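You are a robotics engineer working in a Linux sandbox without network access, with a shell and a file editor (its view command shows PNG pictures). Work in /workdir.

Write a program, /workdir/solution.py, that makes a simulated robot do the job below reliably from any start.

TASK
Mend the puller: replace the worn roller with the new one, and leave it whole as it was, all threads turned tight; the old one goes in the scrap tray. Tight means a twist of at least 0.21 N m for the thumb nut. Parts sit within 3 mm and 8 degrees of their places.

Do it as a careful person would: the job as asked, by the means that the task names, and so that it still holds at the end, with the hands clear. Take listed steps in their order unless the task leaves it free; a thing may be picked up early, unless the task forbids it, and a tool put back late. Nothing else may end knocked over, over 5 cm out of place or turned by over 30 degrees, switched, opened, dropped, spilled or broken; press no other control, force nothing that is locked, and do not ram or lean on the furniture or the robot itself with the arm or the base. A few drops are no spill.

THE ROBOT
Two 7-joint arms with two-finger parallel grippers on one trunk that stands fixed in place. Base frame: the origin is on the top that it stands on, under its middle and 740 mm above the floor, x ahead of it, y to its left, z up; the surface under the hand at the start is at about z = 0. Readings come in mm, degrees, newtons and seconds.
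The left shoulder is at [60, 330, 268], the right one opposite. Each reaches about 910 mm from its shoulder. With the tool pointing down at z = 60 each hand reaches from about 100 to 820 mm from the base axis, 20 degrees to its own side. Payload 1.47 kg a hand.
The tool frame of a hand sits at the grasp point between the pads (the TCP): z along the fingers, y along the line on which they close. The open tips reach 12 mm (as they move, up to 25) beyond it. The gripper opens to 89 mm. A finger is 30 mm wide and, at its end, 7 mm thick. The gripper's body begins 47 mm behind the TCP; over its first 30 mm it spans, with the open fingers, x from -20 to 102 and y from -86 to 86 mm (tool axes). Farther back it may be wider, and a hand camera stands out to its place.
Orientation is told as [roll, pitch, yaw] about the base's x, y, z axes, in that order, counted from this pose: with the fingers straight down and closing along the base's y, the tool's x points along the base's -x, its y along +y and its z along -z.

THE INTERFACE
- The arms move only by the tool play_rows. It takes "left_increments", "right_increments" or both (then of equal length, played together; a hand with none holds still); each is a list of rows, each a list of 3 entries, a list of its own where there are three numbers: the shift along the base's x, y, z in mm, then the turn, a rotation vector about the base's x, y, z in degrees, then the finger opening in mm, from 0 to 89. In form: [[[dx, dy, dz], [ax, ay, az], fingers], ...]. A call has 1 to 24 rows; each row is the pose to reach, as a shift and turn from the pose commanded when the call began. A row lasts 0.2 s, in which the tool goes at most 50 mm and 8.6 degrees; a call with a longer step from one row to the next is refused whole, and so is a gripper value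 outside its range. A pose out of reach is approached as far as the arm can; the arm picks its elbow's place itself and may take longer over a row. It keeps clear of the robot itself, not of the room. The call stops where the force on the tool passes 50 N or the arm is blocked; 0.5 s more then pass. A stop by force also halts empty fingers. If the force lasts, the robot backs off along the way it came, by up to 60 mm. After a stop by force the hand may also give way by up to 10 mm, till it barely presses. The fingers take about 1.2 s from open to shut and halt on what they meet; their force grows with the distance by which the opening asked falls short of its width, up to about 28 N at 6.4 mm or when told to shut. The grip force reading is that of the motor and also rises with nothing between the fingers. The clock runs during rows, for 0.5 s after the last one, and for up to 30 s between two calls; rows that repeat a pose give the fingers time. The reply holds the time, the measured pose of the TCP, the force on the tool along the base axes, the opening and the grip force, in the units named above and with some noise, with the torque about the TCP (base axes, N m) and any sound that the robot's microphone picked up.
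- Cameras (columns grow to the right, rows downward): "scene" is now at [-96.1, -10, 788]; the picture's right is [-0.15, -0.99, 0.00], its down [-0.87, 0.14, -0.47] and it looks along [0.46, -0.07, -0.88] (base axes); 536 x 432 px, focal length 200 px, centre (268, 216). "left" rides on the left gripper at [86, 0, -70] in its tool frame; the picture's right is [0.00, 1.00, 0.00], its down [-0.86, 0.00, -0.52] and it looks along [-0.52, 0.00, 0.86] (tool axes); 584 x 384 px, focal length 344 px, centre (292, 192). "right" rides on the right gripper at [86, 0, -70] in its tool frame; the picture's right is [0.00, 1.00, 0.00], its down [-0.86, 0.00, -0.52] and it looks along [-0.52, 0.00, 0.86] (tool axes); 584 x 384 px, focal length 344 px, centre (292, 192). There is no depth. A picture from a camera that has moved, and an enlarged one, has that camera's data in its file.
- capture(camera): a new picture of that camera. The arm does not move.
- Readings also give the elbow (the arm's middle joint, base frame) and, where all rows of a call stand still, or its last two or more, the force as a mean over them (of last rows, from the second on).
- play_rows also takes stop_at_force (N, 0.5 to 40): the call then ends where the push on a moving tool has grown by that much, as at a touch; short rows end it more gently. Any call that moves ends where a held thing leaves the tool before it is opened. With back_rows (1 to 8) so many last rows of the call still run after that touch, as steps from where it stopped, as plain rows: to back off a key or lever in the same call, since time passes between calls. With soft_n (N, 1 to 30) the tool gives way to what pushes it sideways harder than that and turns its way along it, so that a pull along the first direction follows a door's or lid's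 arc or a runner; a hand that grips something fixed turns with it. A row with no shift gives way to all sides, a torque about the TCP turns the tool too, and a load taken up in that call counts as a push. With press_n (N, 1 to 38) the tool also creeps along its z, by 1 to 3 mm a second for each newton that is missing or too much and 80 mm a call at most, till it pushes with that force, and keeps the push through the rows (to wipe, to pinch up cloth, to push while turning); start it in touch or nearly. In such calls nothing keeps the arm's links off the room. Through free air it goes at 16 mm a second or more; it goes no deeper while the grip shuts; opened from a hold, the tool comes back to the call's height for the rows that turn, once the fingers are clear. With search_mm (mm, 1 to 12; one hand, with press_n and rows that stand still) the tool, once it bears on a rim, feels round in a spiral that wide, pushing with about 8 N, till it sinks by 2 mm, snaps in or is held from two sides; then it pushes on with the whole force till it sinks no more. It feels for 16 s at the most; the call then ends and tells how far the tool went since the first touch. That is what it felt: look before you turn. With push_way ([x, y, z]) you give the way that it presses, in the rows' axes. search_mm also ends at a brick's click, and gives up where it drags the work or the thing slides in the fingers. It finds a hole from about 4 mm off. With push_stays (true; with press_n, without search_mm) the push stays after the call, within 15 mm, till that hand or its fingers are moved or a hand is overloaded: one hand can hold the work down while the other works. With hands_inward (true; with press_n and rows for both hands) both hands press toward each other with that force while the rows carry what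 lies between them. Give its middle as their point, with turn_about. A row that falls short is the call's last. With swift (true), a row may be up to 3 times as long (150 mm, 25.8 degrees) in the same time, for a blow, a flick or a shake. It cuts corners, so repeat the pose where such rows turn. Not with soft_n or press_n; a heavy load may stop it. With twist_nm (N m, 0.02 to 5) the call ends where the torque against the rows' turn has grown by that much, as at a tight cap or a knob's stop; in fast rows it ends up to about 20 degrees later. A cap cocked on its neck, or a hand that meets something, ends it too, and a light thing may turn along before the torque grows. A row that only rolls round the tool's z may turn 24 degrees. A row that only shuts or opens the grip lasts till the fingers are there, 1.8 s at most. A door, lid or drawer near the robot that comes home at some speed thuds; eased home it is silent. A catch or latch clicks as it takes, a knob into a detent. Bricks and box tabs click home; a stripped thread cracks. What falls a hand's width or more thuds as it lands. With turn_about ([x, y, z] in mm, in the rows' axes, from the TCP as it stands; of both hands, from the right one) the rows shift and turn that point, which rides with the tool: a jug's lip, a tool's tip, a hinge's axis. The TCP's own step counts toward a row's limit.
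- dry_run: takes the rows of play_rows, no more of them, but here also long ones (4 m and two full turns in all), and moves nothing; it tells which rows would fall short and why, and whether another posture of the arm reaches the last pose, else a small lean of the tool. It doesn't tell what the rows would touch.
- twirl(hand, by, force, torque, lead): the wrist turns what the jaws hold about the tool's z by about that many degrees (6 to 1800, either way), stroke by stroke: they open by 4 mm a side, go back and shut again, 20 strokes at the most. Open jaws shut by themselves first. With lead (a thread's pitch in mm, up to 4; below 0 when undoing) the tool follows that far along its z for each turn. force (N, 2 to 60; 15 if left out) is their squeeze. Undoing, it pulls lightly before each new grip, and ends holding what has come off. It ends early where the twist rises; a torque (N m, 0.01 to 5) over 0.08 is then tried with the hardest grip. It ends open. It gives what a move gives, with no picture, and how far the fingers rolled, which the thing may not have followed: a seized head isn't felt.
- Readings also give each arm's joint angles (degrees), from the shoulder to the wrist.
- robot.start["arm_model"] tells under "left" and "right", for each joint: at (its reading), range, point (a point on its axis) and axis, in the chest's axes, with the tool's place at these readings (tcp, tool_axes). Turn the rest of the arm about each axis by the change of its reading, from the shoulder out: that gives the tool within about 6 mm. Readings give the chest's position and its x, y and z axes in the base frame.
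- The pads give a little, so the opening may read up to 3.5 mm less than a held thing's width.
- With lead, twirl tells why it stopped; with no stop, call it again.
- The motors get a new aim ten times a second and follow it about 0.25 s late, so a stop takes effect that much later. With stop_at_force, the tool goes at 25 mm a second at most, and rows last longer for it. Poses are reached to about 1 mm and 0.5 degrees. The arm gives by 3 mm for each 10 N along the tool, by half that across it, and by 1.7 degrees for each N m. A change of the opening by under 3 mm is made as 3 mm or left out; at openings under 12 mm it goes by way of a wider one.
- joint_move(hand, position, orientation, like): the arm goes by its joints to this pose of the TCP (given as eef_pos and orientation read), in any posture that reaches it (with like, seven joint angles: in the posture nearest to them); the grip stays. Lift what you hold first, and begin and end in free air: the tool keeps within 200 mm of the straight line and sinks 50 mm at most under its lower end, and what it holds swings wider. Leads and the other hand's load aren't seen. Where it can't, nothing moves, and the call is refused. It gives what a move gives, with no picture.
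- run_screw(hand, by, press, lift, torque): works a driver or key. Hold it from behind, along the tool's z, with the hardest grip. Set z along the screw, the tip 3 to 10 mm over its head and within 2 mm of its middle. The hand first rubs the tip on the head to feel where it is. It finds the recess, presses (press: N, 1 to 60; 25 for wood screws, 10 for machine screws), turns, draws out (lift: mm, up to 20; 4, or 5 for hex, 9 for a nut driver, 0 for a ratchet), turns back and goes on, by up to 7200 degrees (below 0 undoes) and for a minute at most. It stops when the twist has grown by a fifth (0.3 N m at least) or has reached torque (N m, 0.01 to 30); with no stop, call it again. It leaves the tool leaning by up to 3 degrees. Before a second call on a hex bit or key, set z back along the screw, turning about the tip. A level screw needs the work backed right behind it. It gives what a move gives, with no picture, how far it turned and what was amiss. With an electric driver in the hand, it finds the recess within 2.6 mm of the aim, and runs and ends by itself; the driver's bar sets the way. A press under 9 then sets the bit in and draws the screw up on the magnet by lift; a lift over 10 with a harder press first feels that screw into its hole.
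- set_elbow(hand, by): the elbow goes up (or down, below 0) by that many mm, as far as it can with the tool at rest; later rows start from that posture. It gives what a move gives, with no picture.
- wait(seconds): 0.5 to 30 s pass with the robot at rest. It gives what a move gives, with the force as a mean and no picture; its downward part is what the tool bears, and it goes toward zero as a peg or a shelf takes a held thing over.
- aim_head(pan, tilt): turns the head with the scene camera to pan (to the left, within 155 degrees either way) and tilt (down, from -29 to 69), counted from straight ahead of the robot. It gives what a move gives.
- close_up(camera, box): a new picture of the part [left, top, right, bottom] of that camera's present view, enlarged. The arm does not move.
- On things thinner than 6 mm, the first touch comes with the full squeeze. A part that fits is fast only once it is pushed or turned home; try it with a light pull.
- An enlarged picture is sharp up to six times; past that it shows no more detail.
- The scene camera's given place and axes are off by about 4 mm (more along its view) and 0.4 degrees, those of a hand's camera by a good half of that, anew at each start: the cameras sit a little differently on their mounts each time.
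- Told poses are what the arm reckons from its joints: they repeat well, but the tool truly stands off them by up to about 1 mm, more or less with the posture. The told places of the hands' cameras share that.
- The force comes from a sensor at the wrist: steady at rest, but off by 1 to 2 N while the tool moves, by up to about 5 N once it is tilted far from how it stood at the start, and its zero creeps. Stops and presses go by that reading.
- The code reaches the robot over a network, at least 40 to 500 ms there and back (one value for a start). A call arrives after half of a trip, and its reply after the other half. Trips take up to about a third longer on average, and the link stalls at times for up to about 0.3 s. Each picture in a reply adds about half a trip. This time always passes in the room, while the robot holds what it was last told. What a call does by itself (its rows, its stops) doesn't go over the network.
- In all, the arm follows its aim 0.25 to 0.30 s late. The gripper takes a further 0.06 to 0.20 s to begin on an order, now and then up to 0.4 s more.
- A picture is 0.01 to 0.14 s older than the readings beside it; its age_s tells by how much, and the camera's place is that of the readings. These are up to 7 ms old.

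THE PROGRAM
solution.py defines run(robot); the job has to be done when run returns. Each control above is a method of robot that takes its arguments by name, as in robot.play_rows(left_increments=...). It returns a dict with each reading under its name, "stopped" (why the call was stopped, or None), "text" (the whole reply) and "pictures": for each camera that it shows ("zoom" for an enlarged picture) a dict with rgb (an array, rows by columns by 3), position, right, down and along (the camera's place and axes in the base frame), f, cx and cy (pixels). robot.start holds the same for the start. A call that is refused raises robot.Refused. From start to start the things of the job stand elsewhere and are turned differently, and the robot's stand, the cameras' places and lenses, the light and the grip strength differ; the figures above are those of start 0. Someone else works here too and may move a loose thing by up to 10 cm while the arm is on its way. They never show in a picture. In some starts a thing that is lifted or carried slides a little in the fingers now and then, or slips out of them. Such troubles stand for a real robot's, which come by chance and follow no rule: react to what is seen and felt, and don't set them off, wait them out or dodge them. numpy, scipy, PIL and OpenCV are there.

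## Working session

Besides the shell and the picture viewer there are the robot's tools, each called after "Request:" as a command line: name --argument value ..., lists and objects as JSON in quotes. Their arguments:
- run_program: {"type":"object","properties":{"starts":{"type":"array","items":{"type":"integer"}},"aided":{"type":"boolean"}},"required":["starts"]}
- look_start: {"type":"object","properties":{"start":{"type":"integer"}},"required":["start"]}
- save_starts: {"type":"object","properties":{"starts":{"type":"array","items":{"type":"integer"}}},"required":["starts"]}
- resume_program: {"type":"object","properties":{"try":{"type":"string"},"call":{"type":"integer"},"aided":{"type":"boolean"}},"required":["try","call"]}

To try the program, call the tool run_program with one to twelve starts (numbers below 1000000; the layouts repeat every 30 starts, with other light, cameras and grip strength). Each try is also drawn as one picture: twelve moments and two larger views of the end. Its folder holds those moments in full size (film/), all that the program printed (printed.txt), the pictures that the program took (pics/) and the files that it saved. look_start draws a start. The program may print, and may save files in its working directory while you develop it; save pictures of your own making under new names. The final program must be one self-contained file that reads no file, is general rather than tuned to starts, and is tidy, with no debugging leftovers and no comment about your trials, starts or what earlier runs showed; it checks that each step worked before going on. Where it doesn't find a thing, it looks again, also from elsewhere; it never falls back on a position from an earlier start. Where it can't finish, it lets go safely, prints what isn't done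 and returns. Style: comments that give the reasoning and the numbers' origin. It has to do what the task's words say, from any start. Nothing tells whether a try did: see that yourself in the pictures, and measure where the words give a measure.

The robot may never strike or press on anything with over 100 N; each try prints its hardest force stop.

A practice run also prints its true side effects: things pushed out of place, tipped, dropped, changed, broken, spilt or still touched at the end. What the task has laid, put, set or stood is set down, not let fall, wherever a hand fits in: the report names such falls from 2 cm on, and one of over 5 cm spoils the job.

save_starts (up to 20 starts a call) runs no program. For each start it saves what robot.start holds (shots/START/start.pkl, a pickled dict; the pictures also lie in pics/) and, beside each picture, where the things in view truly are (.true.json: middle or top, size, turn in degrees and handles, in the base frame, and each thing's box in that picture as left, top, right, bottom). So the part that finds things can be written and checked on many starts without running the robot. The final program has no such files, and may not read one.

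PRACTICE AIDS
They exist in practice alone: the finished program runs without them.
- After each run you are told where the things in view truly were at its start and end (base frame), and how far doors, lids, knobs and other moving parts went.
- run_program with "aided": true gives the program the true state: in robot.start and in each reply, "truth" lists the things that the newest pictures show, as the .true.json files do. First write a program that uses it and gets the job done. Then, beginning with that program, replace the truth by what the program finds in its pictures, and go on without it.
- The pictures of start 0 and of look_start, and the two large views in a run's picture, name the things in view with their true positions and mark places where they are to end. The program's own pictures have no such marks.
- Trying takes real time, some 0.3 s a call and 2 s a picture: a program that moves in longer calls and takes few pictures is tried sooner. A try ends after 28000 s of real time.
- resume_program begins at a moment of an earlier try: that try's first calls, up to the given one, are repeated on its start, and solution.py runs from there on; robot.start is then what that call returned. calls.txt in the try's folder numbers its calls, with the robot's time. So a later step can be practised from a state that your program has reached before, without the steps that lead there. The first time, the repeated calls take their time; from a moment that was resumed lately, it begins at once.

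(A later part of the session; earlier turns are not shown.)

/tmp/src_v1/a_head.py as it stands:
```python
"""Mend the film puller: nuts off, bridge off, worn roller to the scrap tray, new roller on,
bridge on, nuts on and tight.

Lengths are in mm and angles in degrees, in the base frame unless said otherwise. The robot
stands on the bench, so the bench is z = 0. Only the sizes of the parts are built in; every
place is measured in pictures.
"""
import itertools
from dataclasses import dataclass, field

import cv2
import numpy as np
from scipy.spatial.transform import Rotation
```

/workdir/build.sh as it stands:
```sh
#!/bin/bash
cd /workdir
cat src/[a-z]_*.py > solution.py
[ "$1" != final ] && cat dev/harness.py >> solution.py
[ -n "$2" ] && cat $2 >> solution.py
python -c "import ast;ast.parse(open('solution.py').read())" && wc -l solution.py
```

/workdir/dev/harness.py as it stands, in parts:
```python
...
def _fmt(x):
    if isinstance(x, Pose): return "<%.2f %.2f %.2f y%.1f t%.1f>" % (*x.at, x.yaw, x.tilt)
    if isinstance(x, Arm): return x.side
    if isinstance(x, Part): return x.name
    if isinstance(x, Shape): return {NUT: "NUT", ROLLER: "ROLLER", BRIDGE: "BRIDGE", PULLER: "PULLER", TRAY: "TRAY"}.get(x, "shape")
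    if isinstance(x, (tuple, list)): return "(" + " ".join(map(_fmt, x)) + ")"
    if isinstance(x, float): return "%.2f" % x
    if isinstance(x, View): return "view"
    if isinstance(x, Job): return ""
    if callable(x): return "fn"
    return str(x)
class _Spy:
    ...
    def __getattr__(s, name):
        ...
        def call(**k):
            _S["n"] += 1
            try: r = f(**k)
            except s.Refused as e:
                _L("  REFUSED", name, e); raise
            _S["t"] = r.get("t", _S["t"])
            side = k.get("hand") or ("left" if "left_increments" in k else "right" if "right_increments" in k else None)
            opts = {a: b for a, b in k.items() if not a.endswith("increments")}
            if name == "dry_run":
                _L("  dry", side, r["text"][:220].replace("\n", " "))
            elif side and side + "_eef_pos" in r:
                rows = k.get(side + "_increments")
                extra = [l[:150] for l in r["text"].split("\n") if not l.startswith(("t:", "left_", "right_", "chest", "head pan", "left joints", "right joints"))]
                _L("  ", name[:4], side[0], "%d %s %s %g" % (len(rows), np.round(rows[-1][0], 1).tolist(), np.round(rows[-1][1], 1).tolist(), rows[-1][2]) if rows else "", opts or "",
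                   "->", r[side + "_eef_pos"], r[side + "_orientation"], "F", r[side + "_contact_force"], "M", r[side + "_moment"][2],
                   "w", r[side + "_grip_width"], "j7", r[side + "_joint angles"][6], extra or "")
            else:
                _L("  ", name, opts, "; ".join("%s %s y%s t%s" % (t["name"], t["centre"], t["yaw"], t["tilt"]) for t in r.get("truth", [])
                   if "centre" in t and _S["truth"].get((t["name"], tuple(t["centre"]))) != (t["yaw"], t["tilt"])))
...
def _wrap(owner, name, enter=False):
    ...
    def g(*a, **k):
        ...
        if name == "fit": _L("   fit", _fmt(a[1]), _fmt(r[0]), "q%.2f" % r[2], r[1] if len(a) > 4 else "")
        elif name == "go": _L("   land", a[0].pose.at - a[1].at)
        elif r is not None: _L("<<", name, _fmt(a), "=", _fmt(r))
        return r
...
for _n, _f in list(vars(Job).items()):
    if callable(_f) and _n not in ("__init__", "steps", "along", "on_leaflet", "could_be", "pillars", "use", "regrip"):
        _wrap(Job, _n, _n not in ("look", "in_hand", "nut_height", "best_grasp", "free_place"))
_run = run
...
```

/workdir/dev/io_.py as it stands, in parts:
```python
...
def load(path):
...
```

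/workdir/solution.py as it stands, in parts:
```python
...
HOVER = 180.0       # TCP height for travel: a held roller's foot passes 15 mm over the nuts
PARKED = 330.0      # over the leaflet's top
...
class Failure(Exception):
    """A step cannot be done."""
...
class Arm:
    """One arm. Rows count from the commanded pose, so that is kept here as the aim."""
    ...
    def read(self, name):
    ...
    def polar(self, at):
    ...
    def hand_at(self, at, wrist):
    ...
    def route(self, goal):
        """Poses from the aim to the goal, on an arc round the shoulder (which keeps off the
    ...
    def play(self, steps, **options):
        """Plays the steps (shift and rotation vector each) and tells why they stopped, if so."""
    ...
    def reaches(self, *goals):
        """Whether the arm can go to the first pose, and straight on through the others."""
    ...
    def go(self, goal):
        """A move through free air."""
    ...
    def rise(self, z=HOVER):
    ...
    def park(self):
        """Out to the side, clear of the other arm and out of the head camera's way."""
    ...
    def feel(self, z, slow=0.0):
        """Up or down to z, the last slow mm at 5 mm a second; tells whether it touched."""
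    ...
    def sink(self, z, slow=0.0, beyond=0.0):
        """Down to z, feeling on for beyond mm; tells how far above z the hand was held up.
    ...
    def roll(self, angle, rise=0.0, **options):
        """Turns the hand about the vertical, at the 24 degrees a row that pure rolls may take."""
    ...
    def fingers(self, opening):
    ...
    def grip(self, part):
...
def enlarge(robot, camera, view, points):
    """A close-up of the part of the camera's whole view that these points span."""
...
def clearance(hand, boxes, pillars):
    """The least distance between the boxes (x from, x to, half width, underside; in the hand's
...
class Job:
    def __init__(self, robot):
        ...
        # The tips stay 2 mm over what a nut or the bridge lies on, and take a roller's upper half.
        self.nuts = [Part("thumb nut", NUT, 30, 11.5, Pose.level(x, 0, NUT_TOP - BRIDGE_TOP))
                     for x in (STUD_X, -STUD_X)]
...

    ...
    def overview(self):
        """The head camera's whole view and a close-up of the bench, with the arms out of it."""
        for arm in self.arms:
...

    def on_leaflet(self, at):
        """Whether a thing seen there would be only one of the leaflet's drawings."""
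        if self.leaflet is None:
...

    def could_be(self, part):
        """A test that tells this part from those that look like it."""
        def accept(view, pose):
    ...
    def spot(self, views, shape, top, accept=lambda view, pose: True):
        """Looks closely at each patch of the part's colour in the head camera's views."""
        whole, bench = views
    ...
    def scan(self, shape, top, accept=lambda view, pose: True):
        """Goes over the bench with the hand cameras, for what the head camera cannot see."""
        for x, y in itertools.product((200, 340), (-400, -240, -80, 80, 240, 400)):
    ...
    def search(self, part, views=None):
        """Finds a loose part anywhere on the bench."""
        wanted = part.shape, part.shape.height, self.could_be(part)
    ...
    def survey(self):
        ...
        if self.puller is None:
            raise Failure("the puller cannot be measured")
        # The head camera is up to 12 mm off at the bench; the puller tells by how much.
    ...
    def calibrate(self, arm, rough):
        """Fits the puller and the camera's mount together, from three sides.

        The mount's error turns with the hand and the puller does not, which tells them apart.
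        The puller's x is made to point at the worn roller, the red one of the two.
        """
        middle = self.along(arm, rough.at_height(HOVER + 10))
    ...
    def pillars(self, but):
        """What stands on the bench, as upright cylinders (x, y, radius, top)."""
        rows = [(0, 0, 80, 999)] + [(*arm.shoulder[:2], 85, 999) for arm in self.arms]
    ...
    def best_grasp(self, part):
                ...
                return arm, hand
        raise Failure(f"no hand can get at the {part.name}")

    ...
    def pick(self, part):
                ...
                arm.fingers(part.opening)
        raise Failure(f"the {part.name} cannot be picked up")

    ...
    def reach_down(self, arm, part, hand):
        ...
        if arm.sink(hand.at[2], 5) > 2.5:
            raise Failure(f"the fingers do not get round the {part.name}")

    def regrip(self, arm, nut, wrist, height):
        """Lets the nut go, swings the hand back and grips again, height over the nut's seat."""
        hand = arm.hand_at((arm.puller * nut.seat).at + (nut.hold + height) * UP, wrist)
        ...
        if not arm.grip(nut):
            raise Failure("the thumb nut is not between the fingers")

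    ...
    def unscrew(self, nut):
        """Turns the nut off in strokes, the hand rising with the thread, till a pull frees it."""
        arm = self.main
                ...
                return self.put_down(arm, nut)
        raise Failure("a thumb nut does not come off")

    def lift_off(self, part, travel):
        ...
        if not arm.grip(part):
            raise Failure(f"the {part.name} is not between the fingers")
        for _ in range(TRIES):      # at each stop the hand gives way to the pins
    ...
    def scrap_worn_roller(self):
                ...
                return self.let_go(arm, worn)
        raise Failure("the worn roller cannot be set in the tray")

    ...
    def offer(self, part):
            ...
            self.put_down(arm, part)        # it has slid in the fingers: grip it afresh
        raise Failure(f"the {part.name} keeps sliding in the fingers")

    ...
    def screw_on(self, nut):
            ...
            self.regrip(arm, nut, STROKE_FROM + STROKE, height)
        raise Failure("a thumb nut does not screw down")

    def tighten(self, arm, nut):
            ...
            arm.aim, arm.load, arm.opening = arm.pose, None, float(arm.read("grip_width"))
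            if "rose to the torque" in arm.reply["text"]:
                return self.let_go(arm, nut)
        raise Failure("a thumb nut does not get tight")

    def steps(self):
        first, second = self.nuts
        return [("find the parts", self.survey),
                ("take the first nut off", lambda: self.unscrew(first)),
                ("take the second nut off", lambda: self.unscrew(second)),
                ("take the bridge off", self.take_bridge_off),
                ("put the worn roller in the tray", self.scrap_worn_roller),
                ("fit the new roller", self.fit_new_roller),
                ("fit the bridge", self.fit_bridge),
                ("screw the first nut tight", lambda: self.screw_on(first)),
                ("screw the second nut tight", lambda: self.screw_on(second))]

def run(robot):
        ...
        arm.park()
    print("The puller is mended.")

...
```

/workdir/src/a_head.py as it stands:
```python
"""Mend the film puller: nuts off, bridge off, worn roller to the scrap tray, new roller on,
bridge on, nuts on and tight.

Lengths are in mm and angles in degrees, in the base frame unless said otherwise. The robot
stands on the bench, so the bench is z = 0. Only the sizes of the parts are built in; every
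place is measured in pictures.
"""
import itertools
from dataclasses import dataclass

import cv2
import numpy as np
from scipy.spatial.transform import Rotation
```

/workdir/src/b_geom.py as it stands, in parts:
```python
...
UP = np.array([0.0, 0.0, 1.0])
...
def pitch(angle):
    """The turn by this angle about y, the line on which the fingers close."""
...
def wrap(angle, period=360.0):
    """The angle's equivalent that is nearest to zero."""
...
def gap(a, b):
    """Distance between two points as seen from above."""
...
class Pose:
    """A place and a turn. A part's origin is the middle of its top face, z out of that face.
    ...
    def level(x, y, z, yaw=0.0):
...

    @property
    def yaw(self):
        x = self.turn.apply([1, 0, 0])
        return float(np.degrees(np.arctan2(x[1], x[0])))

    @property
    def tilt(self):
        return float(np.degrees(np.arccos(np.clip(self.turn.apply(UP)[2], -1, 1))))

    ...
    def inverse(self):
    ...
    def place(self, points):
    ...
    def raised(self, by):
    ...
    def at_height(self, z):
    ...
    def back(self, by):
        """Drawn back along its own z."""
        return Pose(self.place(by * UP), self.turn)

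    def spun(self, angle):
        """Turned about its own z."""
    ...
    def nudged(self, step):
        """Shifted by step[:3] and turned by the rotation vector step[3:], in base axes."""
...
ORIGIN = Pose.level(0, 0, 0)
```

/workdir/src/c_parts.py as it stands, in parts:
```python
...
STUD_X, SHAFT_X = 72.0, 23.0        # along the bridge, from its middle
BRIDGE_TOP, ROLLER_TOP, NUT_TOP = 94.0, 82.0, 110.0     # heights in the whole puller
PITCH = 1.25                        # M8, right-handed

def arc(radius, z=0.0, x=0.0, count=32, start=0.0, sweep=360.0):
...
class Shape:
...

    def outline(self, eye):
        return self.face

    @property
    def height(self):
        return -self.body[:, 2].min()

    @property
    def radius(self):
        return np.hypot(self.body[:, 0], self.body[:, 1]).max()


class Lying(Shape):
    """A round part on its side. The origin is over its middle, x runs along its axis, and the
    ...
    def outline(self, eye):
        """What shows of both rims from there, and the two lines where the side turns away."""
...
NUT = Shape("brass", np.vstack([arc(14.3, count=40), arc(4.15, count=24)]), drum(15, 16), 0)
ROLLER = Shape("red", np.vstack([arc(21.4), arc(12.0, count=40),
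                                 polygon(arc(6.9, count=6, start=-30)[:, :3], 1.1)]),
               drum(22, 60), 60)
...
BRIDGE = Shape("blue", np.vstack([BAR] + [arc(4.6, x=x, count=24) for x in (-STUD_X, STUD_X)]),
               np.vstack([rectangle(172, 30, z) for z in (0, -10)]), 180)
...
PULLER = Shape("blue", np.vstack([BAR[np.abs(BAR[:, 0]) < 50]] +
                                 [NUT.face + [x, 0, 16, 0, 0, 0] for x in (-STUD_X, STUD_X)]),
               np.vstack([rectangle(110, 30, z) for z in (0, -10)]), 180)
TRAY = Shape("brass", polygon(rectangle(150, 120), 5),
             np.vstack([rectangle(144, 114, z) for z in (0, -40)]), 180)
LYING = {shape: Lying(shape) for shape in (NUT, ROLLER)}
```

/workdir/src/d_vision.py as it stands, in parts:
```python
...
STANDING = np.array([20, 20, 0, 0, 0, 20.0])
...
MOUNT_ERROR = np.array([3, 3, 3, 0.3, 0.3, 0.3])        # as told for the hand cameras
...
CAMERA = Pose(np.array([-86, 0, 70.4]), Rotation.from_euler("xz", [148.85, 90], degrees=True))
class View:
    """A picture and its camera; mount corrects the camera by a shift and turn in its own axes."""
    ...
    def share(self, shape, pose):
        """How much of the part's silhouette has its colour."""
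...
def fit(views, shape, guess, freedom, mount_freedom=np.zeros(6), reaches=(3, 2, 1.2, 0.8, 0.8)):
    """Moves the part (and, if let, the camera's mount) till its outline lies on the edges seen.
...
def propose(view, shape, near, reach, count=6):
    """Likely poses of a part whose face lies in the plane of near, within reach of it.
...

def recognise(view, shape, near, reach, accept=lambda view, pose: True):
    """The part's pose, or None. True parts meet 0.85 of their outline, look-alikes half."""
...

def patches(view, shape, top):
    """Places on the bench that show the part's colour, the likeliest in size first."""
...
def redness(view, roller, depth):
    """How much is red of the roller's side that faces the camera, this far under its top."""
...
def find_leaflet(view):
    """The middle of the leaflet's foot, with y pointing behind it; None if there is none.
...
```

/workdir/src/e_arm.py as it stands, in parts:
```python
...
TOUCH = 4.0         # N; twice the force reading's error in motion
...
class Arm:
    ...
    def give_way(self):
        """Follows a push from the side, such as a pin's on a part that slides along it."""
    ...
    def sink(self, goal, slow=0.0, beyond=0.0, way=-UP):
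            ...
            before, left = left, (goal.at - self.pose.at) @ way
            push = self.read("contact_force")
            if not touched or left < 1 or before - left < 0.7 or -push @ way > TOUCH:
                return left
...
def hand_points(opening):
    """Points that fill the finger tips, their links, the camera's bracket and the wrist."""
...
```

```bash
cd /workdir && cat > src/f_job.py <<'EOF'


# ------------------------------------------------------------------------------ the job

TRIES = 6
STROKE, STROKE_FROM = 230.0, 65.0       # the wrist's sweep for a nut keeps 40 degrees off its stops
STROKE_RISE = PITCH * STROKE / 360
THREAD = 7.0                            # a nut rests this far over its seat where its thread starts
PIN_TOPS = {NUT: 108.0, BRIDGE: 108.0, ROLLER: 92.0}    # of the studs and the shaft
# The nuts need 0.21 N m. One that was turned to a reading of 0.3 holds 0.25, and the fingers
# slip from about 0.4 on; the second figure is for a weak grip.
TORQUES = (0.36, 0.36, 0.29, 0.29)
# What to try where a part is held up: its holes have 1 mm of play, the roller's hexagon 7 degrees.
SHIFTS = [np.r_[point, 0, 0, 0] for radius in (1, 2) for point in arc(radius, count=6)[:, :3]]
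TWISTS = [np.r_[0, 0, 0, 0, 0, sign * angle] for angle in range(5, 31, 5) for sign in (1, -1)]


@dataclass(eq=False)
class Part:
    name: str
    shape: Shape
    width: float = 0        # between the fingers
    depth: float = 0        # of the grip's middle under the top face
    seat: Pose = None       # its place in the puller's frame
    pose: Pose = None       # where it was last seen loose; None in the puller or in a hand
    form: Shape = None      # how it rests there: its shape, or that lying on its side

    @property
    def opening(self):
        return self.width + 20

    def grasp(self, pose, form, lean=0.0):
        """The hand's pose for a grip across the part's x, and the part's pose in that hand.

        The tips go 12 mm past the grip's middle, or till 2 mm over what the part rests on.
        """
        upright = pose * form.upright
        middle = Pose(upright.back(-self.depth).at, pose.turn * pitch(lean))
        room = middle.at[2] - (pose.at[2] - form.height) - 2 - 15 * abs(np.sin(np.radians(lean)))
        hand = middle.back(TIPS - min(12, room / np.cos(np.radians(lean))))
        return hand, hand.inverse() * upright

    def pillars(self):
        """A fence round the part's footprint."""
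        halves = np.abs(self.form.body[:, :2]).max(0) - 6
        xs, ys = (np.linspace(-half, half, int(half / 7) + 2) for half in halves)
        return [(*self.pose.place([x, y, 0])[:2], 9, self.pose.at[2])
                for x in xs for y in ys if abs(x) == xs[-1] or abs(y) == ys[-1]]


class Job:
    def __init__(self, robot):
        self.robot = robot
        self.arms = [Arm(robot, "left"), Arm(robot, "right")]
        self.main = None            # the arm on the tray's side works at the puller
        self.puller = self.leaflet = None
        self.head_mount = np.zeros(6)
        self.nuts = [Part("thumb nut", NUT, 30, 8, Pose.level(x, 0, NUT_TOP - BRIDGE_TOP))
                     for x in (STUD_X, -STUD_X)]
        self.bridge = Part("bridge", BRIDGE, 30, 5, ORIGIN)
        seat = Pose.level(SHAFT_X, 0, ROLLER_TOP - BRIDGE_TOP)
        self.worn = Part("worn roller", ROLLER, 44, 20, seat)
        self.new = Part("new roller", ROLLER, 44, 20, seat)
        self.tray = Part("scrap tray", TRAY)
        self.parts = self.nuts + [self.bridge, self.worn, self.new, self.tray]

    # ---- finding things

    def overview(self):
        """The head camera's whole view and a close-up of the bench, with the arms out of it."""
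        for arm in self.arms:
            arm.park()
        self.robot.aim_head(pan=0, tilt=62)     # looks at the middle of the bench
        whole = View(self.robot.capture(camera="scene")["pictures"]["scene"], self.head_mount)
        return whole, enlarge(self.robot, "scene", whole, Pose.level(400, 0, 0), 430)

    def on_leaflet(self, at):
        """Whether a thing seen there would be only one of the leaflet's drawings."""
        if self.leaflet is None:
            return False
        along, behind, _ = self.leaflet.inverse().place(at)
        return behind > 10 and abs(along) < 210 + 0.25 * behind

    def could_be(self, part):
        """A test that tells this part from those that look like it."""
        twins = [other.pose.at if other.pose else (self.puller * other.seat).at
                 for other in self.parts if other is not part and other.shape is part.shape
                 and (other.pose or self.puller and part.shape is NUT)]

        def accept(view, form, pose):
            if self.on_leaflet(pose.at) or any(gap(pose.at, twin) < 25 for twin in twins):
                return False
            roller = pose * form.upright
            if part.shape is ROLLER and gap(roller.inverse().place(view.eye), ORIGIN.at) > 60:
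                return (redness(view, roller, 30) < 0.5) == (part is self.worn)  # the black band
            return True
        return accept

    def spot(self, views, forms, top, accept):
        """Looks closely at each patch of the part's colour in the head camera's views."""
        whole, bench = views
        for view in (bench, whole):
            for near in [p for p in patches(view, forms[0], top) if not self.on_leaflet(p.at)][:5]:
                close = enlarge(self.robot, "scene", whole, near, forms[0].radius + 60)
                found = recognise(close, forms, near, 45, accept)
                if found:
                    return found
        return None

    def scan(self, forms, top, accept):
        """Goes over the bench with the hand cameras, for what the head camera cannot see."""
        for y, x in itertools.product((-80, -240, -400, 80, 240, 400), (200, 340)):
            arm = self.arms[0 if y > 0 else 1]
            hand = arm.hand_at(np.array([x, y, PARKED]), 180)
            if self.use(arm).reaches([hand]):
                arm.rise(PARKED)
                arm.go(hand)
                view = arm.view()
                for near in patches(view, forms[0], top)[:5]:
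                    found = recognise(view, forms, near, 45, accept)
                    if found:
                        return found
        return None

    def find(self, name, views, *wanted):
        found = self.spot(views or self.overview(), *wanted) or self.scan(*wanted)
        if found is None:
            raise Failure(f"the {name} is not to be found")
        return found

    def search(self, part, views=None):
        """Finds a loose part anywhere on the bench."""
        part.form, part.pose = self.find(part.name, views, part.shape.forms, part.shape.height,
                                         self.could_be(part))

    def look(self, arm, part, reach):
        """Finds a loose part anew with the hand camera, near where it was; tells whether it did."""
        view = arm.view()
        found = recognise(view, part.shape.forms, part.pose.at_height(part.shape.height), reach,
                          self.could_be(part))
        if found:
            part.form, pose = found
            if part.form is ROLLER:     # the bore's corners need more pixels
                pose = fit([enlarge(self.robot, arm.side, view, pose, 30)], ROLLER, pose, STANDING)[0]
            part.pose = part.form.turned_like(pose, part.pose)
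        return found is not None

    def height_on_pins(self, view, part):
        """How far the part stands over its seat in the puller; None if it is not there."""
        seat = self.puller * part.seat
        freedom = np.array([0.3, 0.3, 5, 0, 0, 10.0])
        fits = [fit([view], part.shape, seat.raised(height), freedom) for height in range(0, 25, 4)]
        pose, _, quality = max(fits, key=lambda result: result[2])
        return pose.at[2] - seat.at[2] if quality > 0.6 else None

    def inspect(self, part):
        """Looks down at the part's seat, and tells its height there as above."""
        arm = self.main
        self.travel(arm, arm.along((self.puller * part.seat).at_height(HOVER)))
        return self.height_on_pins(arm.view(), part)

    def survey(self):
        """Finds everything roughly from the head, then the puller exactly from the hand."""
        views = self.overview()
        self.leaflet = find_leaflet(views[1])
        _, rough = self.find("puller", views, [PULLER], BRIDGE_TOP, lambda *_: True)
        self.search(self.tray, views)
        self.search(self.new, views)
        self.main = min(self.arms, key=lambda arm: gap(arm.shoulder, self.tray.pose.at))
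        self.puller = rough
        self.calibrate(self.main)
        # The head camera is up to 12 mm off at the bench; the puller tells by how much.
        error = self.puller.at - rough.at
        self.head_mount[:3] += views[0].axes @ error
        for pose in (self.leaflet, self.tray.pose, self.new.pose):
            if pose:
                pose.at = pose.at + error

    def calibrate(self, arm):
        """Fits the puller and the camera's mount together, from three sides.

        The mount's error turns with the hand and the puller does not, which tells them apart.
        The puller's x is made to point at the worn roller, the red one of the two.
        """
        middle = arm.along(self.puller.at_height(HOVER + 10))
        views, poses = [], []
        for turn in (-90, 0, 90):
            way = self.way(arm, middle.spun(turn))
            if arm.reaches(way):
                arm.go(*way)
                views.append(arm.view())
                pose = propose(views[-1], PULLER, self.puller, 30, 1)[0]
                poses.append(fit(views[-1:], PULLER, pose, STANDING)[0])
        if len(views) > 1:
            guess = Pose((poses[0].at + poses[-1].at) / 2, poses[0].turn)
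            puller, mount, quality = fit(views, PULLER, guess, STANDING, MOUNT_ERROR,
                                         (6, 5, 4, 3, 2, 1.2, 0.8, 0.8))
        if len(views) < 2 or quality < 0.8:
            raise Failure("the puller cannot be measured")
        arm.mount = mount
        self.puller = max((puller, puller.spun(180)), key=lambda end: sum(
            redness(view, end * self.worn.seat, depth) for view in views for depth in (5, 50)))

    # ---- room for the hand

    def use(self, arm):
        for other in self.arms:
            if other is not arm:
                other.park()
        return arm

    def pillars(self, but=None):
        """What stands on the bench, as upright cylinders (x, y, radius, top)."""
        rows = [(0, 0, 70, 130)] + [(*arm.shoulder[:2], 70, 130) for arm in self.arms]
        for x in range(-112, 113, 16):      # the puller: its tabs, base plate and upper works
            at = self.puller.place([x, 0, 0])[:2]
            rows.append((*at, 44 if abs(x) < 90 else 18, 15))
            if abs(x) < 85:
                rows.append((*at, 23 if abs(x) < 40 else 16, NUT_TOP))
        if self.leaflet:                    # 420 wide, 265 high, leaning back by 1 in 2
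            rows += [(*self.leaflet.place([x, z / 2, 0])[:2], 15, z + 30)
                     for x in range(-210, 211, 30) for z in range(0, 265, 40)]
        for part in self.parts:
            if part.pose and part is not but:
                rows += part.pillars()
        return np.array(rows, float)

    def way(self, arm, goal):
        """Up, across and down to the goal; over the leaflet's top if that is in the way."""
        self.use(arm)
        start = arm.aim.at_height(max(arm.aim.at[2], goal.at[2]))
        points, pillars = hand_points(arm.opening), self.pillars()
        if min(clearance(pose.place(points), pillars) for pose in arm.route(start, goal)) < 0:
            return [start.at_height(PARKED), goal.at_height(PARKED), goal]
        return [start, goal] if start.at[2] > arm.aim.at[2] + 2 else [goal]

    def travel(self, arm, goal):
        arm.go(*self.way(arm, goal))

    def free_places(self, arm):
        """Poses of the hand that stand its load on open bench near the puller, the best first."""
        shape, pillars, points = arm.load.shape, self.pillars(), hand_points(arm.load.opening)
        places = []
        for x, y, wrist in itertools.product(range(100, 500, 20), range(-480, 481, 20),
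                                             (135, 180, 225)):
            foot = arm.hand_at(np.array([x, y, 0.0]), wrist)
            if all(260 < other.polar(foot.at)[0] for other in self.arms) \
                    and max(other.polar(foot.at)[0] for other in (arm, self.main)) < 620 \
                    and gap(foot.at, self.puller.at) < 330 and not self.on_leaflet(foot.at):
                berth = clearance(foot.place(shape.face[::4, :3]), pillars)
                places.append((min(berth, 55) - 0.05 * gap(foot.at, self.puller.at), foot))
        hands = []
        for score, foot in sorted(places, key=lambda place: -place[0])[:240]:
            # The hand cannot lie flatter than 65 degrees; the part settles the rest by itself.
            tipped = Pose(shape.height * UP, pitch(min(0, 65 - arm.held.tilt)))
            hand = foot * tipped * arm.held.inverse()
            lowest = min(hand.place(points)[:, 2].min(), (foot * tipped).place(shape.body)[:, 2].min())
            hand = hand.raised(-lowest)
            hands.append((score + min(clearance(hand.place(points), pillars), 25), hand))
        return [hand for _, hand in sorted(hands, key=lambda entry: -entry[0])[::4]]

    def best_grasp(self, part, failed):
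        """An arm, a turn and a lean for a grip on the loose part, with room and within reach.

        Only a square grip of the main arm can take the part straight to the puller. A lying part
        is taken from over its top end, so that it can be stood up.
        """
        pillars, points, options = self.pillars(part), hand_points(part.opening), []
        leans = (0, 15, -15, 30, -30, 45) if part.form is part.shape else (-30, -15, 0)
        for arm, turn, lean in itertools.product(self.arms, range(0, 360, part.form.symmetry or 30),
                                                 leans):
            hand, _ = part.grasp(part.pose.spun(turn), part.form, lean)
            room, strain = clearance(hand.place(points), pillars), abs(arm.wrist(hand) - 180)
            if strain < 150 and room > -6:      # the model has that to spare
                score = min(room, 20) - strain / 30 - abs(lean - leans[0]) / 5 \
                    + 15 * (arm is self.main and lean == leans[0]) - 20 * failed.count((arm, turn, lean))
                options.append((score, arm, turn, lean, hand))
        for _, arm, turn, lean, hand in sorted(options, key=lambda option: -option[0]):
            if arm.reaches(self.way(arm, self.above(hand)) + [hand]):
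                return arm, turn, lean
        raise Failure(f"no hand can get at the {part.name}")

    @staticmethod
    def above(hand):
        return hand.back((HOVER - hand.at[2]) / hand.axis[2])

    # ---- picking up and putting down

    def pick(self, part):
        """Grips a loose part and gives the arm that holds it."""
        failed = []
        for _ in range(2 * TRIES):
            arm, turn, lean = self.best_grasp(part, failed)
            if self.approach(arm, part, turn, lean):
                hand, held = part.grasp(part.pose.spun(turn), part.form, lean)
                if arm.sink(hand, 5, way=-hand.axis) < 3 and arm.grip(part, held):
                    part.pose = None
                    return arm
                arm.fingers(part.opening)
                failed.append((arm, turn, lean))
        raise Failure(f"the {part.name} cannot be picked up")

    def approach(self, arm, part, turn, lean):
        """Brings the open fingers to 50 mm from the grip; tells whether the part is still there.

        Someone may shift the part meanwhile, so it is looked at from above and again from close.
        """
        form = part.form
        hand, _ = part.grasp(part.pose.spun(turn), form, lean)
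        self.travel(arm, self.above(hand))
        arm.fingers(part.opening)
        for reach in (130, 20):
            before = part.pose
            if not self.look(arm, part, reach):
                if reach == 130:
                    self.search(part)
                return False
            if part.form is not form or gap(part.pose.at, before.at) > 15 \
                    or abs(wrap(part.pose.yaw - before.yaw)) > 12:
                return False
            distance = (arm.aim.at - hand.at) @ hand.axis
            hand, _ = part.grasp(part.pose.spun(turn), form, lean)
            arm.go(hand.back(distance))
            if reach == 130 and arm.sink(hand.back(50), way=-hand.axis) > 2:
                return False
        return True

    def let_go(self, arm):
        arm.fingers(arm.load.opening)
        arm.rise()

    def set_down(self, arm, hand):
        """Lowers the load till it stands, and lets go; not if something holds it up early."""
        part = arm.load
        if arm.sink(hand, 12, 5) > 15:
            return False
        pose = arm.pose * arm.held
        part.form, part.pose = part.shape, Pose.level(*pose.at[:2], part.shape.height, pose.yaw)
        self.let_go(arm)
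        return True

    def put_down(self, arm):
        """Stands the load on a free place of the bench."""
        blocked = []
        for hand in self.free_places(arm):
            way = self.way(arm, hand.raised(CLEAR))
            if all(gap(hand.at, at) > 80 for at in blocked) and arm.reaches(way + [hand]):
                arm.go(*way)
                if self.set_down(arm, hand):
                    return
                blocked.append(hand.at)
        raise Failure(f"there is no room to put the {arm.load.name} down")

    def fetch(self, part):
        """Gets the part into the main arm's square grip, by way of the bench where need be."""
        for _ in range(TRIES):
            arm = self.pick(part) if part.pose else self.lift_off(part)
            if arm is self.main and arm.held.tilt < 1:
                return arm
            self.put_down(arm)
        raise Failure(f"the {part.name} cannot be got into a good grip")

    def recover(self, arm, part):
        """After a slip: the part has dropped onto its pins, or it is loose somewhere."""
        arm.fingers(part.opening)
        arm.rise()
        if self.inspect(part) is None:
            self.search(part)

    # ---- taking apart

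    def reach_down(self, part, yaw):
        """Brings the open fingers round a part in the puller; gives its pose in the hand."""
        arm = self.main
        hand, held = part.grasp(Pose.level(*(self.puller * part.seat).at, yaw), part.shape)
        self.travel(arm, hand.at_height(HOVER))
        arm.fingers(part.opening)
        arm.go(hand.raised(45))
        if arm.sink(hand, 5) > 2.5:
            raise Failure(f"the fingers do not get round the {part.name}")
        return held

    def regrip(self, nut, wrist, height):
        """Lets the nut go, swings the hand back and grips again, height over the nut's seat."""
        arm = self.main
        hand, held = nut.grasp(arm.hand_at((self.puller * nut.seat).at + height * UP, wrist), NUT)
        arm.fingers(nut.width + 10)
        if abs(wrist - arm.wrist(arm.aim)) > 3:
            arm.roll(wrist - arm.wrist(arm.aim), hand.at[2] - arm.aim.at[2])
        if np.linalg.norm(arm.aim.at - hand.at) > 0.3 or arm.aim.tilt > 0.3:
            arm.go(hand)
        if not arm.grip(nut, held):
            raise Failure("the thumb nut is not between the fingers")

    def unscrew(self, nut):
        """Turns the nut off in strokes, the hand rising with the thread, till a pull frees it."""
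        arm = self.main
        self.reach_down(nut, arm.hand_at((self.puller * nut.seat).at, STROKE_FROM).yaw)
        height = 0.0
        for _ in range(25):         # 10 strokes do if the fingers never slip
            self.regrip(nut, STROKE_FROM, height)
            arm.roll(STROKE, STROKE_RISE)
            if abs(arm.read("moment")[2]) < 0.1:        # else it is still fast and they slipped
                height = min(height + STROKE_RISE, THREAD + 0.5)
            if height > THREAD:
                before = arm.read("contact_force")[2]
                arm.play([np.r_[2.5 * UP, 0, 0, 0]])    # against the thread that makes 8 N
                if before - arm.read("contact_force")[2] < 3:
                    return self.draw_off(arm)
        raise Failure("a thumb nut does not come off")

    def draw_off(self, arm):
        """Draws the held part up till it is clear of its pins, giving way to them."""
        clear = (arm.aim * arm.held).at_height(CLEAR + arm.load.shape.height) * arm.held.inverse()
        for _ in range(TRIES):
            if not arm.feel((clear.at[2] - arm.aim.at[2]) * UP):
                return arm
            arm.give_way()
        raise Failure(f"the {arm.load.name} sticks")

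    def lift_off(self, part):
        arm = self.main
        if part.shape is NUT:
            return self.unscrew(part)
        if not arm.grip(part, self.reach_down(part, arm.along(self.puller).yaw)):
            raise Failure(f"the {part.name} is not between the fingers")
        return self.draw_off(arm)

    def take_off(self, part):
        if part.pose is None:
            self.put_down(self.lift_off(part))

    def in_tray(self, part):
        middle = part.pose.back(-part.form.height / 2).at
        return np.all(np.abs(self.tray.pose.inverse().place(middle)[:2]) < TRAY.body[0, :2])

    def see_tray(self, arm):
        """Hovers over the tray's middle, wherever someone may have pushed it."""
        for _ in range(TRIES):
            hand = arm.along(self.tray.pose.at_height(HOVER))
            self.travel(arm, hand)
            if not self.look(arm, self.tray, 130):
                self.search(self.tray)
            elif gap(self.tray.pose.at, hand.at) < 12:
                return
        raise Failure("the scrap tray cannot be reached")

    def scrap(self, worn):
        """Sets the worn roller in the tray, and sees that the tray is still round it."""
        for _ in range(TRIES):
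            arm = self.fetch(worn)
            self.see_tray(arm)
            floor = arm.aim.at_height(TRAY_FLOOR + ROLLER.height - arm.held.at[2])
            if not self.set_down(arm, floor):
                self.put_down(arm)
            self.see_tray(arm)
            if self.in_tray(worn):
                return
        raise Failure("the worn roller cannot be set in the tray")

    # ---- putting together

    def in_hand(self, arm, freedom=STANDING):
        """Measures the load's pose in the hand; gives it and the hand's own pose."""
        view, shape = arm.view(), arm.load.shape
        guess = view.hand * arm.held
        if shape is not BRIDGE:
            view = enlarge(self.robot, arm.side, view, guess, shape.radius + 8)
        if freedom is STANDING and arm.aim.at[2] < CLEAR:
            guess = Pose.level(*guess.at[:2], shape.height, guess.yaw)
        pose, _, quality = fit([view], shape, guess, freedom)
        held = shape.turned_like(view.hand.inverse() * pose, ORIGIN)
        return held if quality > 0.6 else None, view.hand

    def offer(self, part):
        """Fetches a part and holds it just over its pins; gives the hand's pose for its seat."""
        seat = self.puller * part.seat
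        over = PIN_TOPS[part.shape] + 8 - (seat.at[2] - part.shape.height)
        for _ in range(TRIES):
            arm = self.fetch(part)
            held, _ = self.in_hand(arm)
            if held:
                arm.held = held
                easy = (arm.hand_at(seat.at, STROKE_FROM + STROKE) if part.shape is NUT
                        else arm.along(self.puller))
                hand = part.shape.turned_like(seat, easy) * held.inverse()
                hand = Pose.level(*hand.at, hand.yaw)
                self.travel(arm, hand.at_height(CLEAR + part.shape.height - held.at[2]))
                arm.go(hand.raised(over))
                now, seen = self.in_hand(arm)
                if now and gap(now.at, held.at) < 0.7:
                    return arm.aim.at_height(hand.at[2]).nudged(
                        np.r_[0.7 * (seat.at - (seen * now).at)[:2], 0, 0, 0, 0])
            self.put_down(arm)          # it has slid in the fingers: grip it afresh
        raise Failure(f"the {part.name} keeps sliding in the fingers")

    def lower(self, goal, slow, beyond, nudges):
        """Lowers the load over its pins; where it is held up, it is lifted and nudged."""
        arm = self.main
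        arm.go(goal.at_height(arm.aim.at[2]))
        for nudge in nudges:
            if arm.sink(goal, slow, beyond) < 2:
                return
            arm.go(arm.aim.raised(3), goal.nudged(nudge).at_height(arm.aim.at[2] + 3))
        self.draw_off(arm)
        raise Failure(f"the {arm.load.name} does not go down")

    def check_seated(self, part):
        height = self.inspect(part)
        if height is None:
            self.search(part)
        if height is None or height > 2:
            raise Failure(f"the {part.name} is not in its seat")

    def fit_roller(self, roller):
        hand = self.offer(roller)
        self.lower(hand.raised(55), 15, 0, SHIFTS)      # over the shaft's tip
        self.lower(hand, 28, 3, TWISTS)                 # over the hexagon, its lowest 20 mm
        self.let_go(self.main)
        self.check_seated(roller)

    def fit_bridge(self, bridge):
        self.lower(self.offer(bridge), 30, 3, SHIFTS)
        self.let_go(self.main)
        self.check_seated(bridge)

    def screw_on(self, nut):
        arm, height = self.main, THREAD
        self.lower(self.offer(nut).raised(THREAD), 15, 3, SHIFTS)
        for _ in range(25):
            stopped = arm.roll(-STROKE, -STROKE_RISE, twist_nm=0.1)
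            height = max(height - STROKE_RISE, 0)
            if stopped:
                seen = self.height_on_pins(arm.view(), nut)
                if seen is not None and seen < 1:
                    self.tighten(arm, nut)
                    return self.check_seated(nut)
            self.regrip(nut, STROKE_FROM + STROKE, height)
        raise Failure("a thumb nut does not screw down")

    def tighten(self, arm, nut):
        for torque in TORQUES:
            self.regrip(nut, 240, 0)
            arm.reply = self.robot.twirl(hand=arm.side, by=90, force=28, torque=torque, lead=PITCH)
            arm.aim, arm.opening = arm.pose, float(arm.read("grip_width"))
            if "rose to the torque" in arm.reply["text"]:
                return self.let_go(arm)
        raise Failure("a thumb nut does not get tight")

    # ---- the whole

    def empty_hands(self):
        """Lets go of what is held: in place if it is on its pins, else on the bench."""
        for arm in self.arms:
            if arm.load:
                pose, seat = arm.pose * arm.held, self.puller * arm.load.seat
                if gap(pose.at, seat.at) < 4 \
                        and pose.at[2] - arm.load.shape.height < PIN_TOPS[arm.load.shape] - 4:
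                    self.let_go(arm)
                else:
                    self.put_down(arm)
            arm.rise()

    def attempt(self, step, *parts):
        """Does a step, and begins it again from the state that a mishap has left."""
        failures, slip = 0, None
        for _ in range(2 * TRIES):
            try:
                self.empty_hands()
                if slip:
                    self.recover(*slip)
                    slip = None
                return step(*parts)
            except Dropped as dropped:
                slip = dropped.args
            except (Failure, self.robot.Refused):
                failures += 1
                if failures == 3:
                    raise
        raise Failure("things keep slipping out of the fingers")

    def steps(self):
        first, second = self.nuts
        return [("find the parts", self.survey),
                ("take the first nut off", self.take_off, first),
                ("take the second nut off", self.take_off, second),
                ("take the bridge off", self.take_off, self.bridge),
                ("put the worn roller in the tray", self.scrap, self.worn),
                ("fit the new roller", self.fit_roller, self.new),
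                ("fit the bridge", self.fit_bridge, self.bridge),
                ("screw the first nut tight", self.screw_on, first),
                ("screw the second nut tight", self.screw_on, second)]


def run(robot):
    job = Job(robot)
    steps = job.steps()
    try:
        while steps:
            job.attempt(*steps[0][1:])
            steps.pop(0)
        print("The puller is mended.")
    except (Failure, robot.Refused) as trouble:
        print(f"Stopped, as {trouble}. Not done: " + "; ".join(step[0] for step in steps))
    for wind_up in [job.empty_hands] + [arm.park for arm in job.arms]:
        try:
            wind_up()
        except (Failure, Dropped, robot.Refused) as trouble:
            print(f"The hands are not clear: {trouble}")
EOF
python - <<'EOF'
def sub(path, old, new, count=1):
    s=open(path).read(); assert old in s, (path, old); open(path,'w').write(s.replace(old,new,count))
sub('src/b_geom.py','''    @property
    def tilt(self):
        return float(np.degrees(np.arccos(np.clip(self.turn.apply(UP)[2], -1, 1))))
''','''    @property
    def axis(self):
        return self.turn.apply(UP)

    @property
    def tilt(self):
        return float(np.degrees(np.arccos(np.clip(self.axis[2], -1, 1))))
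''')
sub('src/b_geom.py','Pose(self.place(by * UP), self.turn)','Pose(self.at + by * self.axis, self.turn)')
p='src/c_parts.py'
sub(p,'''    def outline(self, eye):
        return self.face
''','''    def outline(self, eye):
        return self.face

    def turned_like(self, pose, other):
        """Of the poses that look the same as this one, that with the yaw nearest to the other's."""
        turn = wrap(other.yaw - pose.yaw)
        return pose.spun(turn - wrap(turn, self.symmetry) if self.symmetry else turn)

    @property
    def forms(self):
        """The ways in which it can rest on the bench."""
        return [self, Lying(self)] if self in (NUT, ROLLER) else [self]
''')
sub(p,'LYING = {shape: Lying(shape) for shape in (NUT, ROLLER)}\n','')
sub(p,'PITCH = 1.25 ','TRAY_FLOOR = 4.0\nPITCH = 1.25 ')
p='src/d_vision.py'
s=open(p).read()
a=s.index('def recognise('); b=s.index('def patches(')
s=s[:a]+'''def recognise(view, forms, near, reach, accept):
    """The part's form and pose, or None; near is a pose of the first form.

    True parts meet 0.85 of their outline, look-alikes half.
    """
    for form in forms:
        for guess in propose(view, form, near.raised(form.height - forms[0].height), reach):
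            # Glare can bleach a top face, all but its rim; a curved side keeps most of its colour.
            if view.share(form, guess) > (0.5 if isinstance(form, Lying) else 0.04):
                pose, _, quality = fit([view], form, guess, STANDING)
                if quality > 0.7 and accept(view, form, pose):
                    return form, pose
    return None


'''+s[b:]
open(p,'w').write(s)
# forms must be the same objects each time
p='src/c_parts.py'
sub(p,'''    @property
    def forms(self):''','''    @functools.cached_property
    def forms(self):''')
sub('src/a_head.py','import itertools','import functools\nimport itertools')
p='dev/harness.py'
sub(p,'"could_be", "pillars", "use", "regrip")','"could_be", "pillars", "use", "regrip", "way", "above", "travel", "free_places", "empty_hands", "attempt", "let_go")')
sub(p,'("look", "in_hand", "nut_height", "best_grasp", "free_place")','("look", "in_hand", "height_on_pins", "best_grasp", "in_tray")')
sub(p,'.get(x, "shape")','.get(x, "LYING")')
sub(p,'a[0].pose.at - a[1].at','a[0].pose.at - a[-1].at')
EOF
./build.sh dev && python -m pyflakes solution.py 2>/dev/null | head; python -c "
exec(open('solution.py').read())
print(CAMERA.turn.as_euler('xyz',degrees=True))
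for sh,w,d in((NUT,30,8),(BRIDGE,30,5),(ROLLER,44,20)):
    p=Part('x',sh,w,d)
    for f in sh.forms:
      for lean in (0,-30):
        h,held=p.grasp(Pose.level(0,0,f.height),f,lean); print(_fmt(f),lean,_fmt(h),_fmt(held),'lowest %.1f'%h.place(hand_points(50))[:,2].min())
print(len(hand_points(50)))
"; rm -f log.txt
```

```text
1353 solution.py
[148.85   0.    90.  ]
NUT 0 <0.00 0.00 27.00 y0.0 t0.0> <0.00 0.00 -11.00 y0.0 t0.0> lowest 2.0
NUT -30 <-13.37 0.00 31.15 y0.0 t30.0> <4.00 0.00 -19.80 y0.0 t30.0> lowest 2.0
LYING 0 <0.00 0.00 27.71 y0.0 t0.0> <-8.00 0.00 -13.00 y0.0 t90.0> lowest 2.7
LYING -30 <-9.49 0.00 31.15 y0.0 t30.0> <-6.93 0.00 -14.98 y0.0 t60.0> lowest 2.0
BRIDGE 0 <0.00 0.00 27.00 y0.0 t0.0> <0.00 0.00 -17.00 y0.0 t0.0> lowest 2.0
BRIDGE -30 <-15.10 0.00 31.15 y0.0 t30.0> <2.50 0.00 -25.87 y0.0 t30.0> lowest 2.0
ROLLER 0 <0.00 0.00 53.00 y0.0 t0.0> <0.00 0.00 7.00 y0.0 t0.0> lowest 28.0
ROLLER -30 <-6.50 0.00 51.26 y0.0 t30.0> <10.00 0.00 4.32 y0.0 t30.0> lowest 22.1
LYING 0 <-10.00 0.00 34.58 y0.0 t0.0> <-20.00 0.00 -13.00 y0.0 t90.0> lowest 9.6
LYING -30 <-16.50 0.00 32.84 y0.0 t30.0> <-17.32 0.00 -3.00 y0.0 t60.0> lowest 3.7
701
```

```bash
cd /workdir && python - <<'EOF'
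def sub(path, old, new, count=1):
    s=open(path).read(); assert old in s, (path, old); open(path,'w').write(s.replace(old,new,count))
sub('src/e_arm.py','''            push = self.read("contact_force")
            if not touched or left < 1 or before - left < 0.7 or -push @ way > TOUCH:''','''            if not touched or left < 1 or before - left < 0.7:''')
EOF
./build.sh dev
```

```text
1352 solution.py
```

Request:
run_program --starts '[0,2,3,12,16,1]' --aided true

```text
start 0: the program ran to its end; ended at 632 s after 326 calls; force stops 0; side effects: none; picture: runs/016_start0/film.png
truly, at the start (base frame, mm): knurled roller middle [330.0, -13.0, 52.0], turned -90.0 degrees; new roller middle [221.0, -89.0, 30.0], turned -5.0 degrees; bearing bridge middle [330.0, 10.0, 89.0], turned -90.0 degrees; thumb nut middle [330.0, 82.0, 102.0], turned -90.0 degrees; thumb nut middle [330.0, -62.0, 102.0], turned -90.0 degrees; worn roller middle [330.0, 33.0, 52.0], turned -90.0 degrees; scrap tray top [360.0, -260.0, 4.0], turned -94.0 degrees; film puller leaflet middle [624.0, 37.0, 133.0], turned -96.0 degrees; scrap tray middle [360.0, -260.0, 20.0], turned -94.0 degrees
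truly, at the end (base frame, mm): knurled roller middle [330.0, -13.0, 52.0], turned -90.0 degrees; new roller middle [330.0, 32.0, 52.0], turned -31.0 degrees; bearing bridge middle [330.0, 11.0, 89.0], turned -90.0 degrees; thumb nut middle [330.0, 82.0, 102.0], turned 5.0 degrees; thumb nut middle [330.0, -62.0, 102.0], turned -9.0 degrees; worn roller middle [358.0, -260.0, 34.0], turned -94.0 degrees; scrap tray top [360.0, -260.0, 4.0], turned -94.0 degrees
The puller is mended.
t=632 calls=326

start 2: the program ran to its end; ended at 759 s after 376 calls; force stops 0; side effects: none; picture: runs/016_start2/film.png
truly, at the start (base frame, mm): knurled roller middle [330.0, 87.0, 52.0], turned -90.0 degrees; new roller middle [129.0, 198.0, 30.0], turned 114.0 degrees; bearing bridge middle [330.0, 110.0, 89.0], turned -90.0 degrees; thumb nut middle [330.0, 182.0, 102.0], turned -90.0 degrees; thumb nut middle [330.0, 38.0, 102.0], turned -90.0 degrees; worn roller middle [330.0, 133.0, 52.0], turned -90.0 degrees; scrap tray top [360.0, -160.0, 4.0], turned -94.0 degrees; film puller leaflet middle [574.0, -11.0, 133.0], turned -87.0 degrees; scrap tray middle [360.0, -160.0, 20.0], turned -94.0 degrees
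truly, at the end (base frame, mm): knurled roller middle [330.0, 87.0, 52.0], turned -90.0 degrees; new roller middle [330.0, 132.0, 52.0], turned -87.0 degrees; bearing bridge middle [331.0, 110.0, 89.0], turned -90.0 degrees; thumb nut middle [330.0, 182.0, 102.0], turned 9.0 degrees; thumb nut middle [330.0, 38.0, 102.0], turned -7.0 degrees; worn roller middle [355.0, -158.0, 34.0], turned -94.0 degrees; scrap tray top [360.0, -160.0, 4.0], turned -94.0 degrees
The puller is mended.
t=759 calls=376

start 3: the program ran to its end; ended at 49 s after 26 calls; force stops 0; side effects: none; picture: runs/016_start3/film.png
truly, at the start (base frame, mm): knurled roller middle [180.0, 87.0, 52.0], turned -90.0 degrees; new roller middle [75.0, 83.0, 30.0], turned -113.0 degrees; bearing bridge middle [180.0, 110.0, 89.0], turned -90.0 degrees; thumb nut middle [180.0, 182.0, 102.0], turned -90.0 degrees; thumb nut middle [180.0, 38.0, 102.0], turned -90.0 degrees; worn roller middle [180.0, 133.0, 52.0], turned -90.0 degrees; scrap tray top [210.0, -160.0, 4.0], turned -94.0 degrees; film puller leaflet middle [482.0, -9.0, 133.0], turned -84.0 degrees; scrap tray middle [210.0, -160.0, 20.0], turned -94.0 degrees
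truly, at the end (base frame, mm): knurled roller middle [180.0, 87.0, 52.0], turned -90.0 degrees; new roller middle [75.0, 83.0, 30.0], turned -113.0 degrees; bearing bridge middle [180.0, 110.0, 89.0], turned -90.0 degrees; thumb nut middle [180.0, 182.0, 102.0], turned -90.0 degrees; thumb nut middle [180.0, 38.0, 102.0], turned -90.0 degrees; worn roller middle [180.0, 133.0, 52.0], turned -90.0 degrees; scrap tray top [210.0, -160.0, 4.0], turned -94.0 degrees
Stopped, as the right arm does not reach [180. 182. 180.]. Not done: take the first nut off; take the second nut off; take the bridge off; put the worn roller in the tray; fit the new roller; fit the bridge; screw the first nut tight; screw the second nut tight
t=49 calls=26

start 12: the program ran to its end; ended at 621 s after 328 calls; force stops 0; side effects: none; picture: runs/016_start12/film.png
truly, at the start (base frame, mm): knurled roller middle [330.0, -63.0, 52.0], turned -90.0 degrees; new roller middle [435.0, -41.0, 30.0], turned -122.0 degrees; bearing bridge middle [330.0, -40.0, 89.0], turned -90.0 degrees; thumb nut middle [330.0, 32.0, 102.0], turned -90.0 degrees; thumb nut middle [330.0, -112.0, 102.0], turned -90.0 degrees; worn roller middle [330.0, -17.0, 52.0], turned -90.0 degrees; scrap tray top [360.0, -310.0, 4.0], turned -94.0 degrees; scrap tray middle [360.0, -310.0, 20.0], turned -94.0 degrees; film puller leaflet middle [650.0, 32.0, 133.0], turned -90.0 degrees
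truly, at the end (base frame, mm): knurled roller middle [330.0, -63.0, 52.0], turned -90.0 degrees; new roller middle [330.0, -17.0, 52.0], turned -31.0 degrees; bearing bridge middle [331.0, -40.0, 89.0], turned -90.0 degrees; thumb nut middle [330.0, 32.0, 102.0], turned 6.0 degrees; thumb nut middle [330.0, -112.0, 102.0], turned 21.0 degrees; worn roller middle [359.0, -307.0, 34.0], turned -94.0 degrees; scrap tray top [360.0, -310.0, 4.0], turned -94.0 degrees
The puller is mended.
t=621 calls=328

start 16: the program ran to its end; ended at 302 s after 155 calls; force stops 0; side effects: none; picture: runs/016_start16/film.png
truly, at the start (base frame, mm): knurled roller middle [280.0, 87.0, 52.0], turned -90.0 degrees; new roller middle [154.0, 236.0, 30.0], turned -115.0 degrees; bearing bridge middle [280.0, 110.0, 89.0], turned -90.0 degrees; thumb nut middle [280.0, 182.0, 102.0], turned -90.0 degrees; thumb nut middle [280.0, 38.0, 102.0], turned -90.0 degrees; worn roller middle [280.0, 133.0, 52.0], turned -90.0 degrees; scrap tray top [310.0, -160.0, 4.0], turned -94.0 degrees; film puller leaflet middle [533.0, 168.0, 133.0], turned -109.0 degrees; scrap tray middle [310.0, -160.0, 20.0], turned -94.0 degrees
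truly, at the end (base frame, mm): knurled roller middle [280.0, 87.0, 52.0], turned -90.0 degrees; new roller middle [154.0, 236.0, 30.0], turned -115.0 degrees; bearing bridge middle [544.0, -321.0, 5.0], turned -132.0 degrees; thumb nut middle [139.0, 80.0, 8.0], turned -78.0 degrees; thumb nut middle [159.0, -41.0, 8.0], turned -86.0 degrees; worn roller middle [280.0, 133.0, 52.0], turned -90.0 degrees; scrap tray top [310.0, -160.0, 4.0], turned -94.0 degrees
Stopped, as the bridge is not between the fingers. Not done: take the bridge off; put the worn roller in the tray; fit the new roller; fit the bridge; screw the first nut tight; screw the second nut tight
t=302 calls=155

start 1: the program ran to its end; ended at 304 s after 152 calls; force stops 4, the hardest at 72 N; side effects: none; picture: runs/016_start1/film.png
truly, at the start (base frame, mm): knurled roller middle [330.0, -13.0, 52.0], turned -90.0 degrees; new roller middle [417.0, 193.0, 30.0], turned -138.0 degrees; bearing bridge middle [330.0, 10.0, 89.0], turned -90.0 degrees; thumb nut middle [330.0, 82.0, 102.0], turned -90.0 degrees; thumb nut middle [330.0, -62.0, 102.0], turned -90.0 degrees; worn roller middle [330.0, 33.0, 52.0], turned -90.0 degrees; scrap tray top [360.0, -260.0, 4.0], turned -94.0 degrees; scrap tray middle [360.0, -260.0, 20.0], turned -94.0 degrees; film puller leaflet middle [617.0, -67.0, 133.0], turned -99.0 degrees
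truly, at the end (base frame, mm): knurled roller middle [330.0, -13.0, 52.0], turned -90.0 degrees; new roller middle [417.0, 193.0, 30.0], turned -138.0 degrees; bearing bridge middle [441.0, 21.0, 5.0], turned -92.0 degrees; thumb nut middle [181.0, 0.0, 8.0], turned -51.0 degrees; thumb nut middle [200.0, -101.0, 8.0], turned -55.0 degrees; worn roller middle [396.0, -136.0, 22.0], turned -95.0 degrees; scrap tray top [360.0, -260.0, 4.0], turned -94.0 degrees; film puller leaflet middle [617.0, -67.0, 133.0], turned -99.0 degrees; scrap tray middle [360.0, -260.0, 20.0], turned -94.0 degrees
Stopped, as the right arm was stopped: stopped in row 2 (right hand): the force on the tool passed its limit at 64 N (the readings are from after the stop); the commanded pose is now the measured one. Not done: put the worn roller in the tray; fit the new roller; fit the bridge; screw the first nut tight; screw the second nut tight
The hands are not clear: the right arm was stopped: stopped in row 2 (right hand): the force on the tool passed its limit at 66 N (the readings are from after the stop); the commanded pose is now the measured one
The hands are not clear: the right arm was stopped: stopped in row 2 (right hand): the force on the tool passed its limit at 72 N (the readings are from after the stop); the commanded pose is now the measured one
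t=304 calls=152
```

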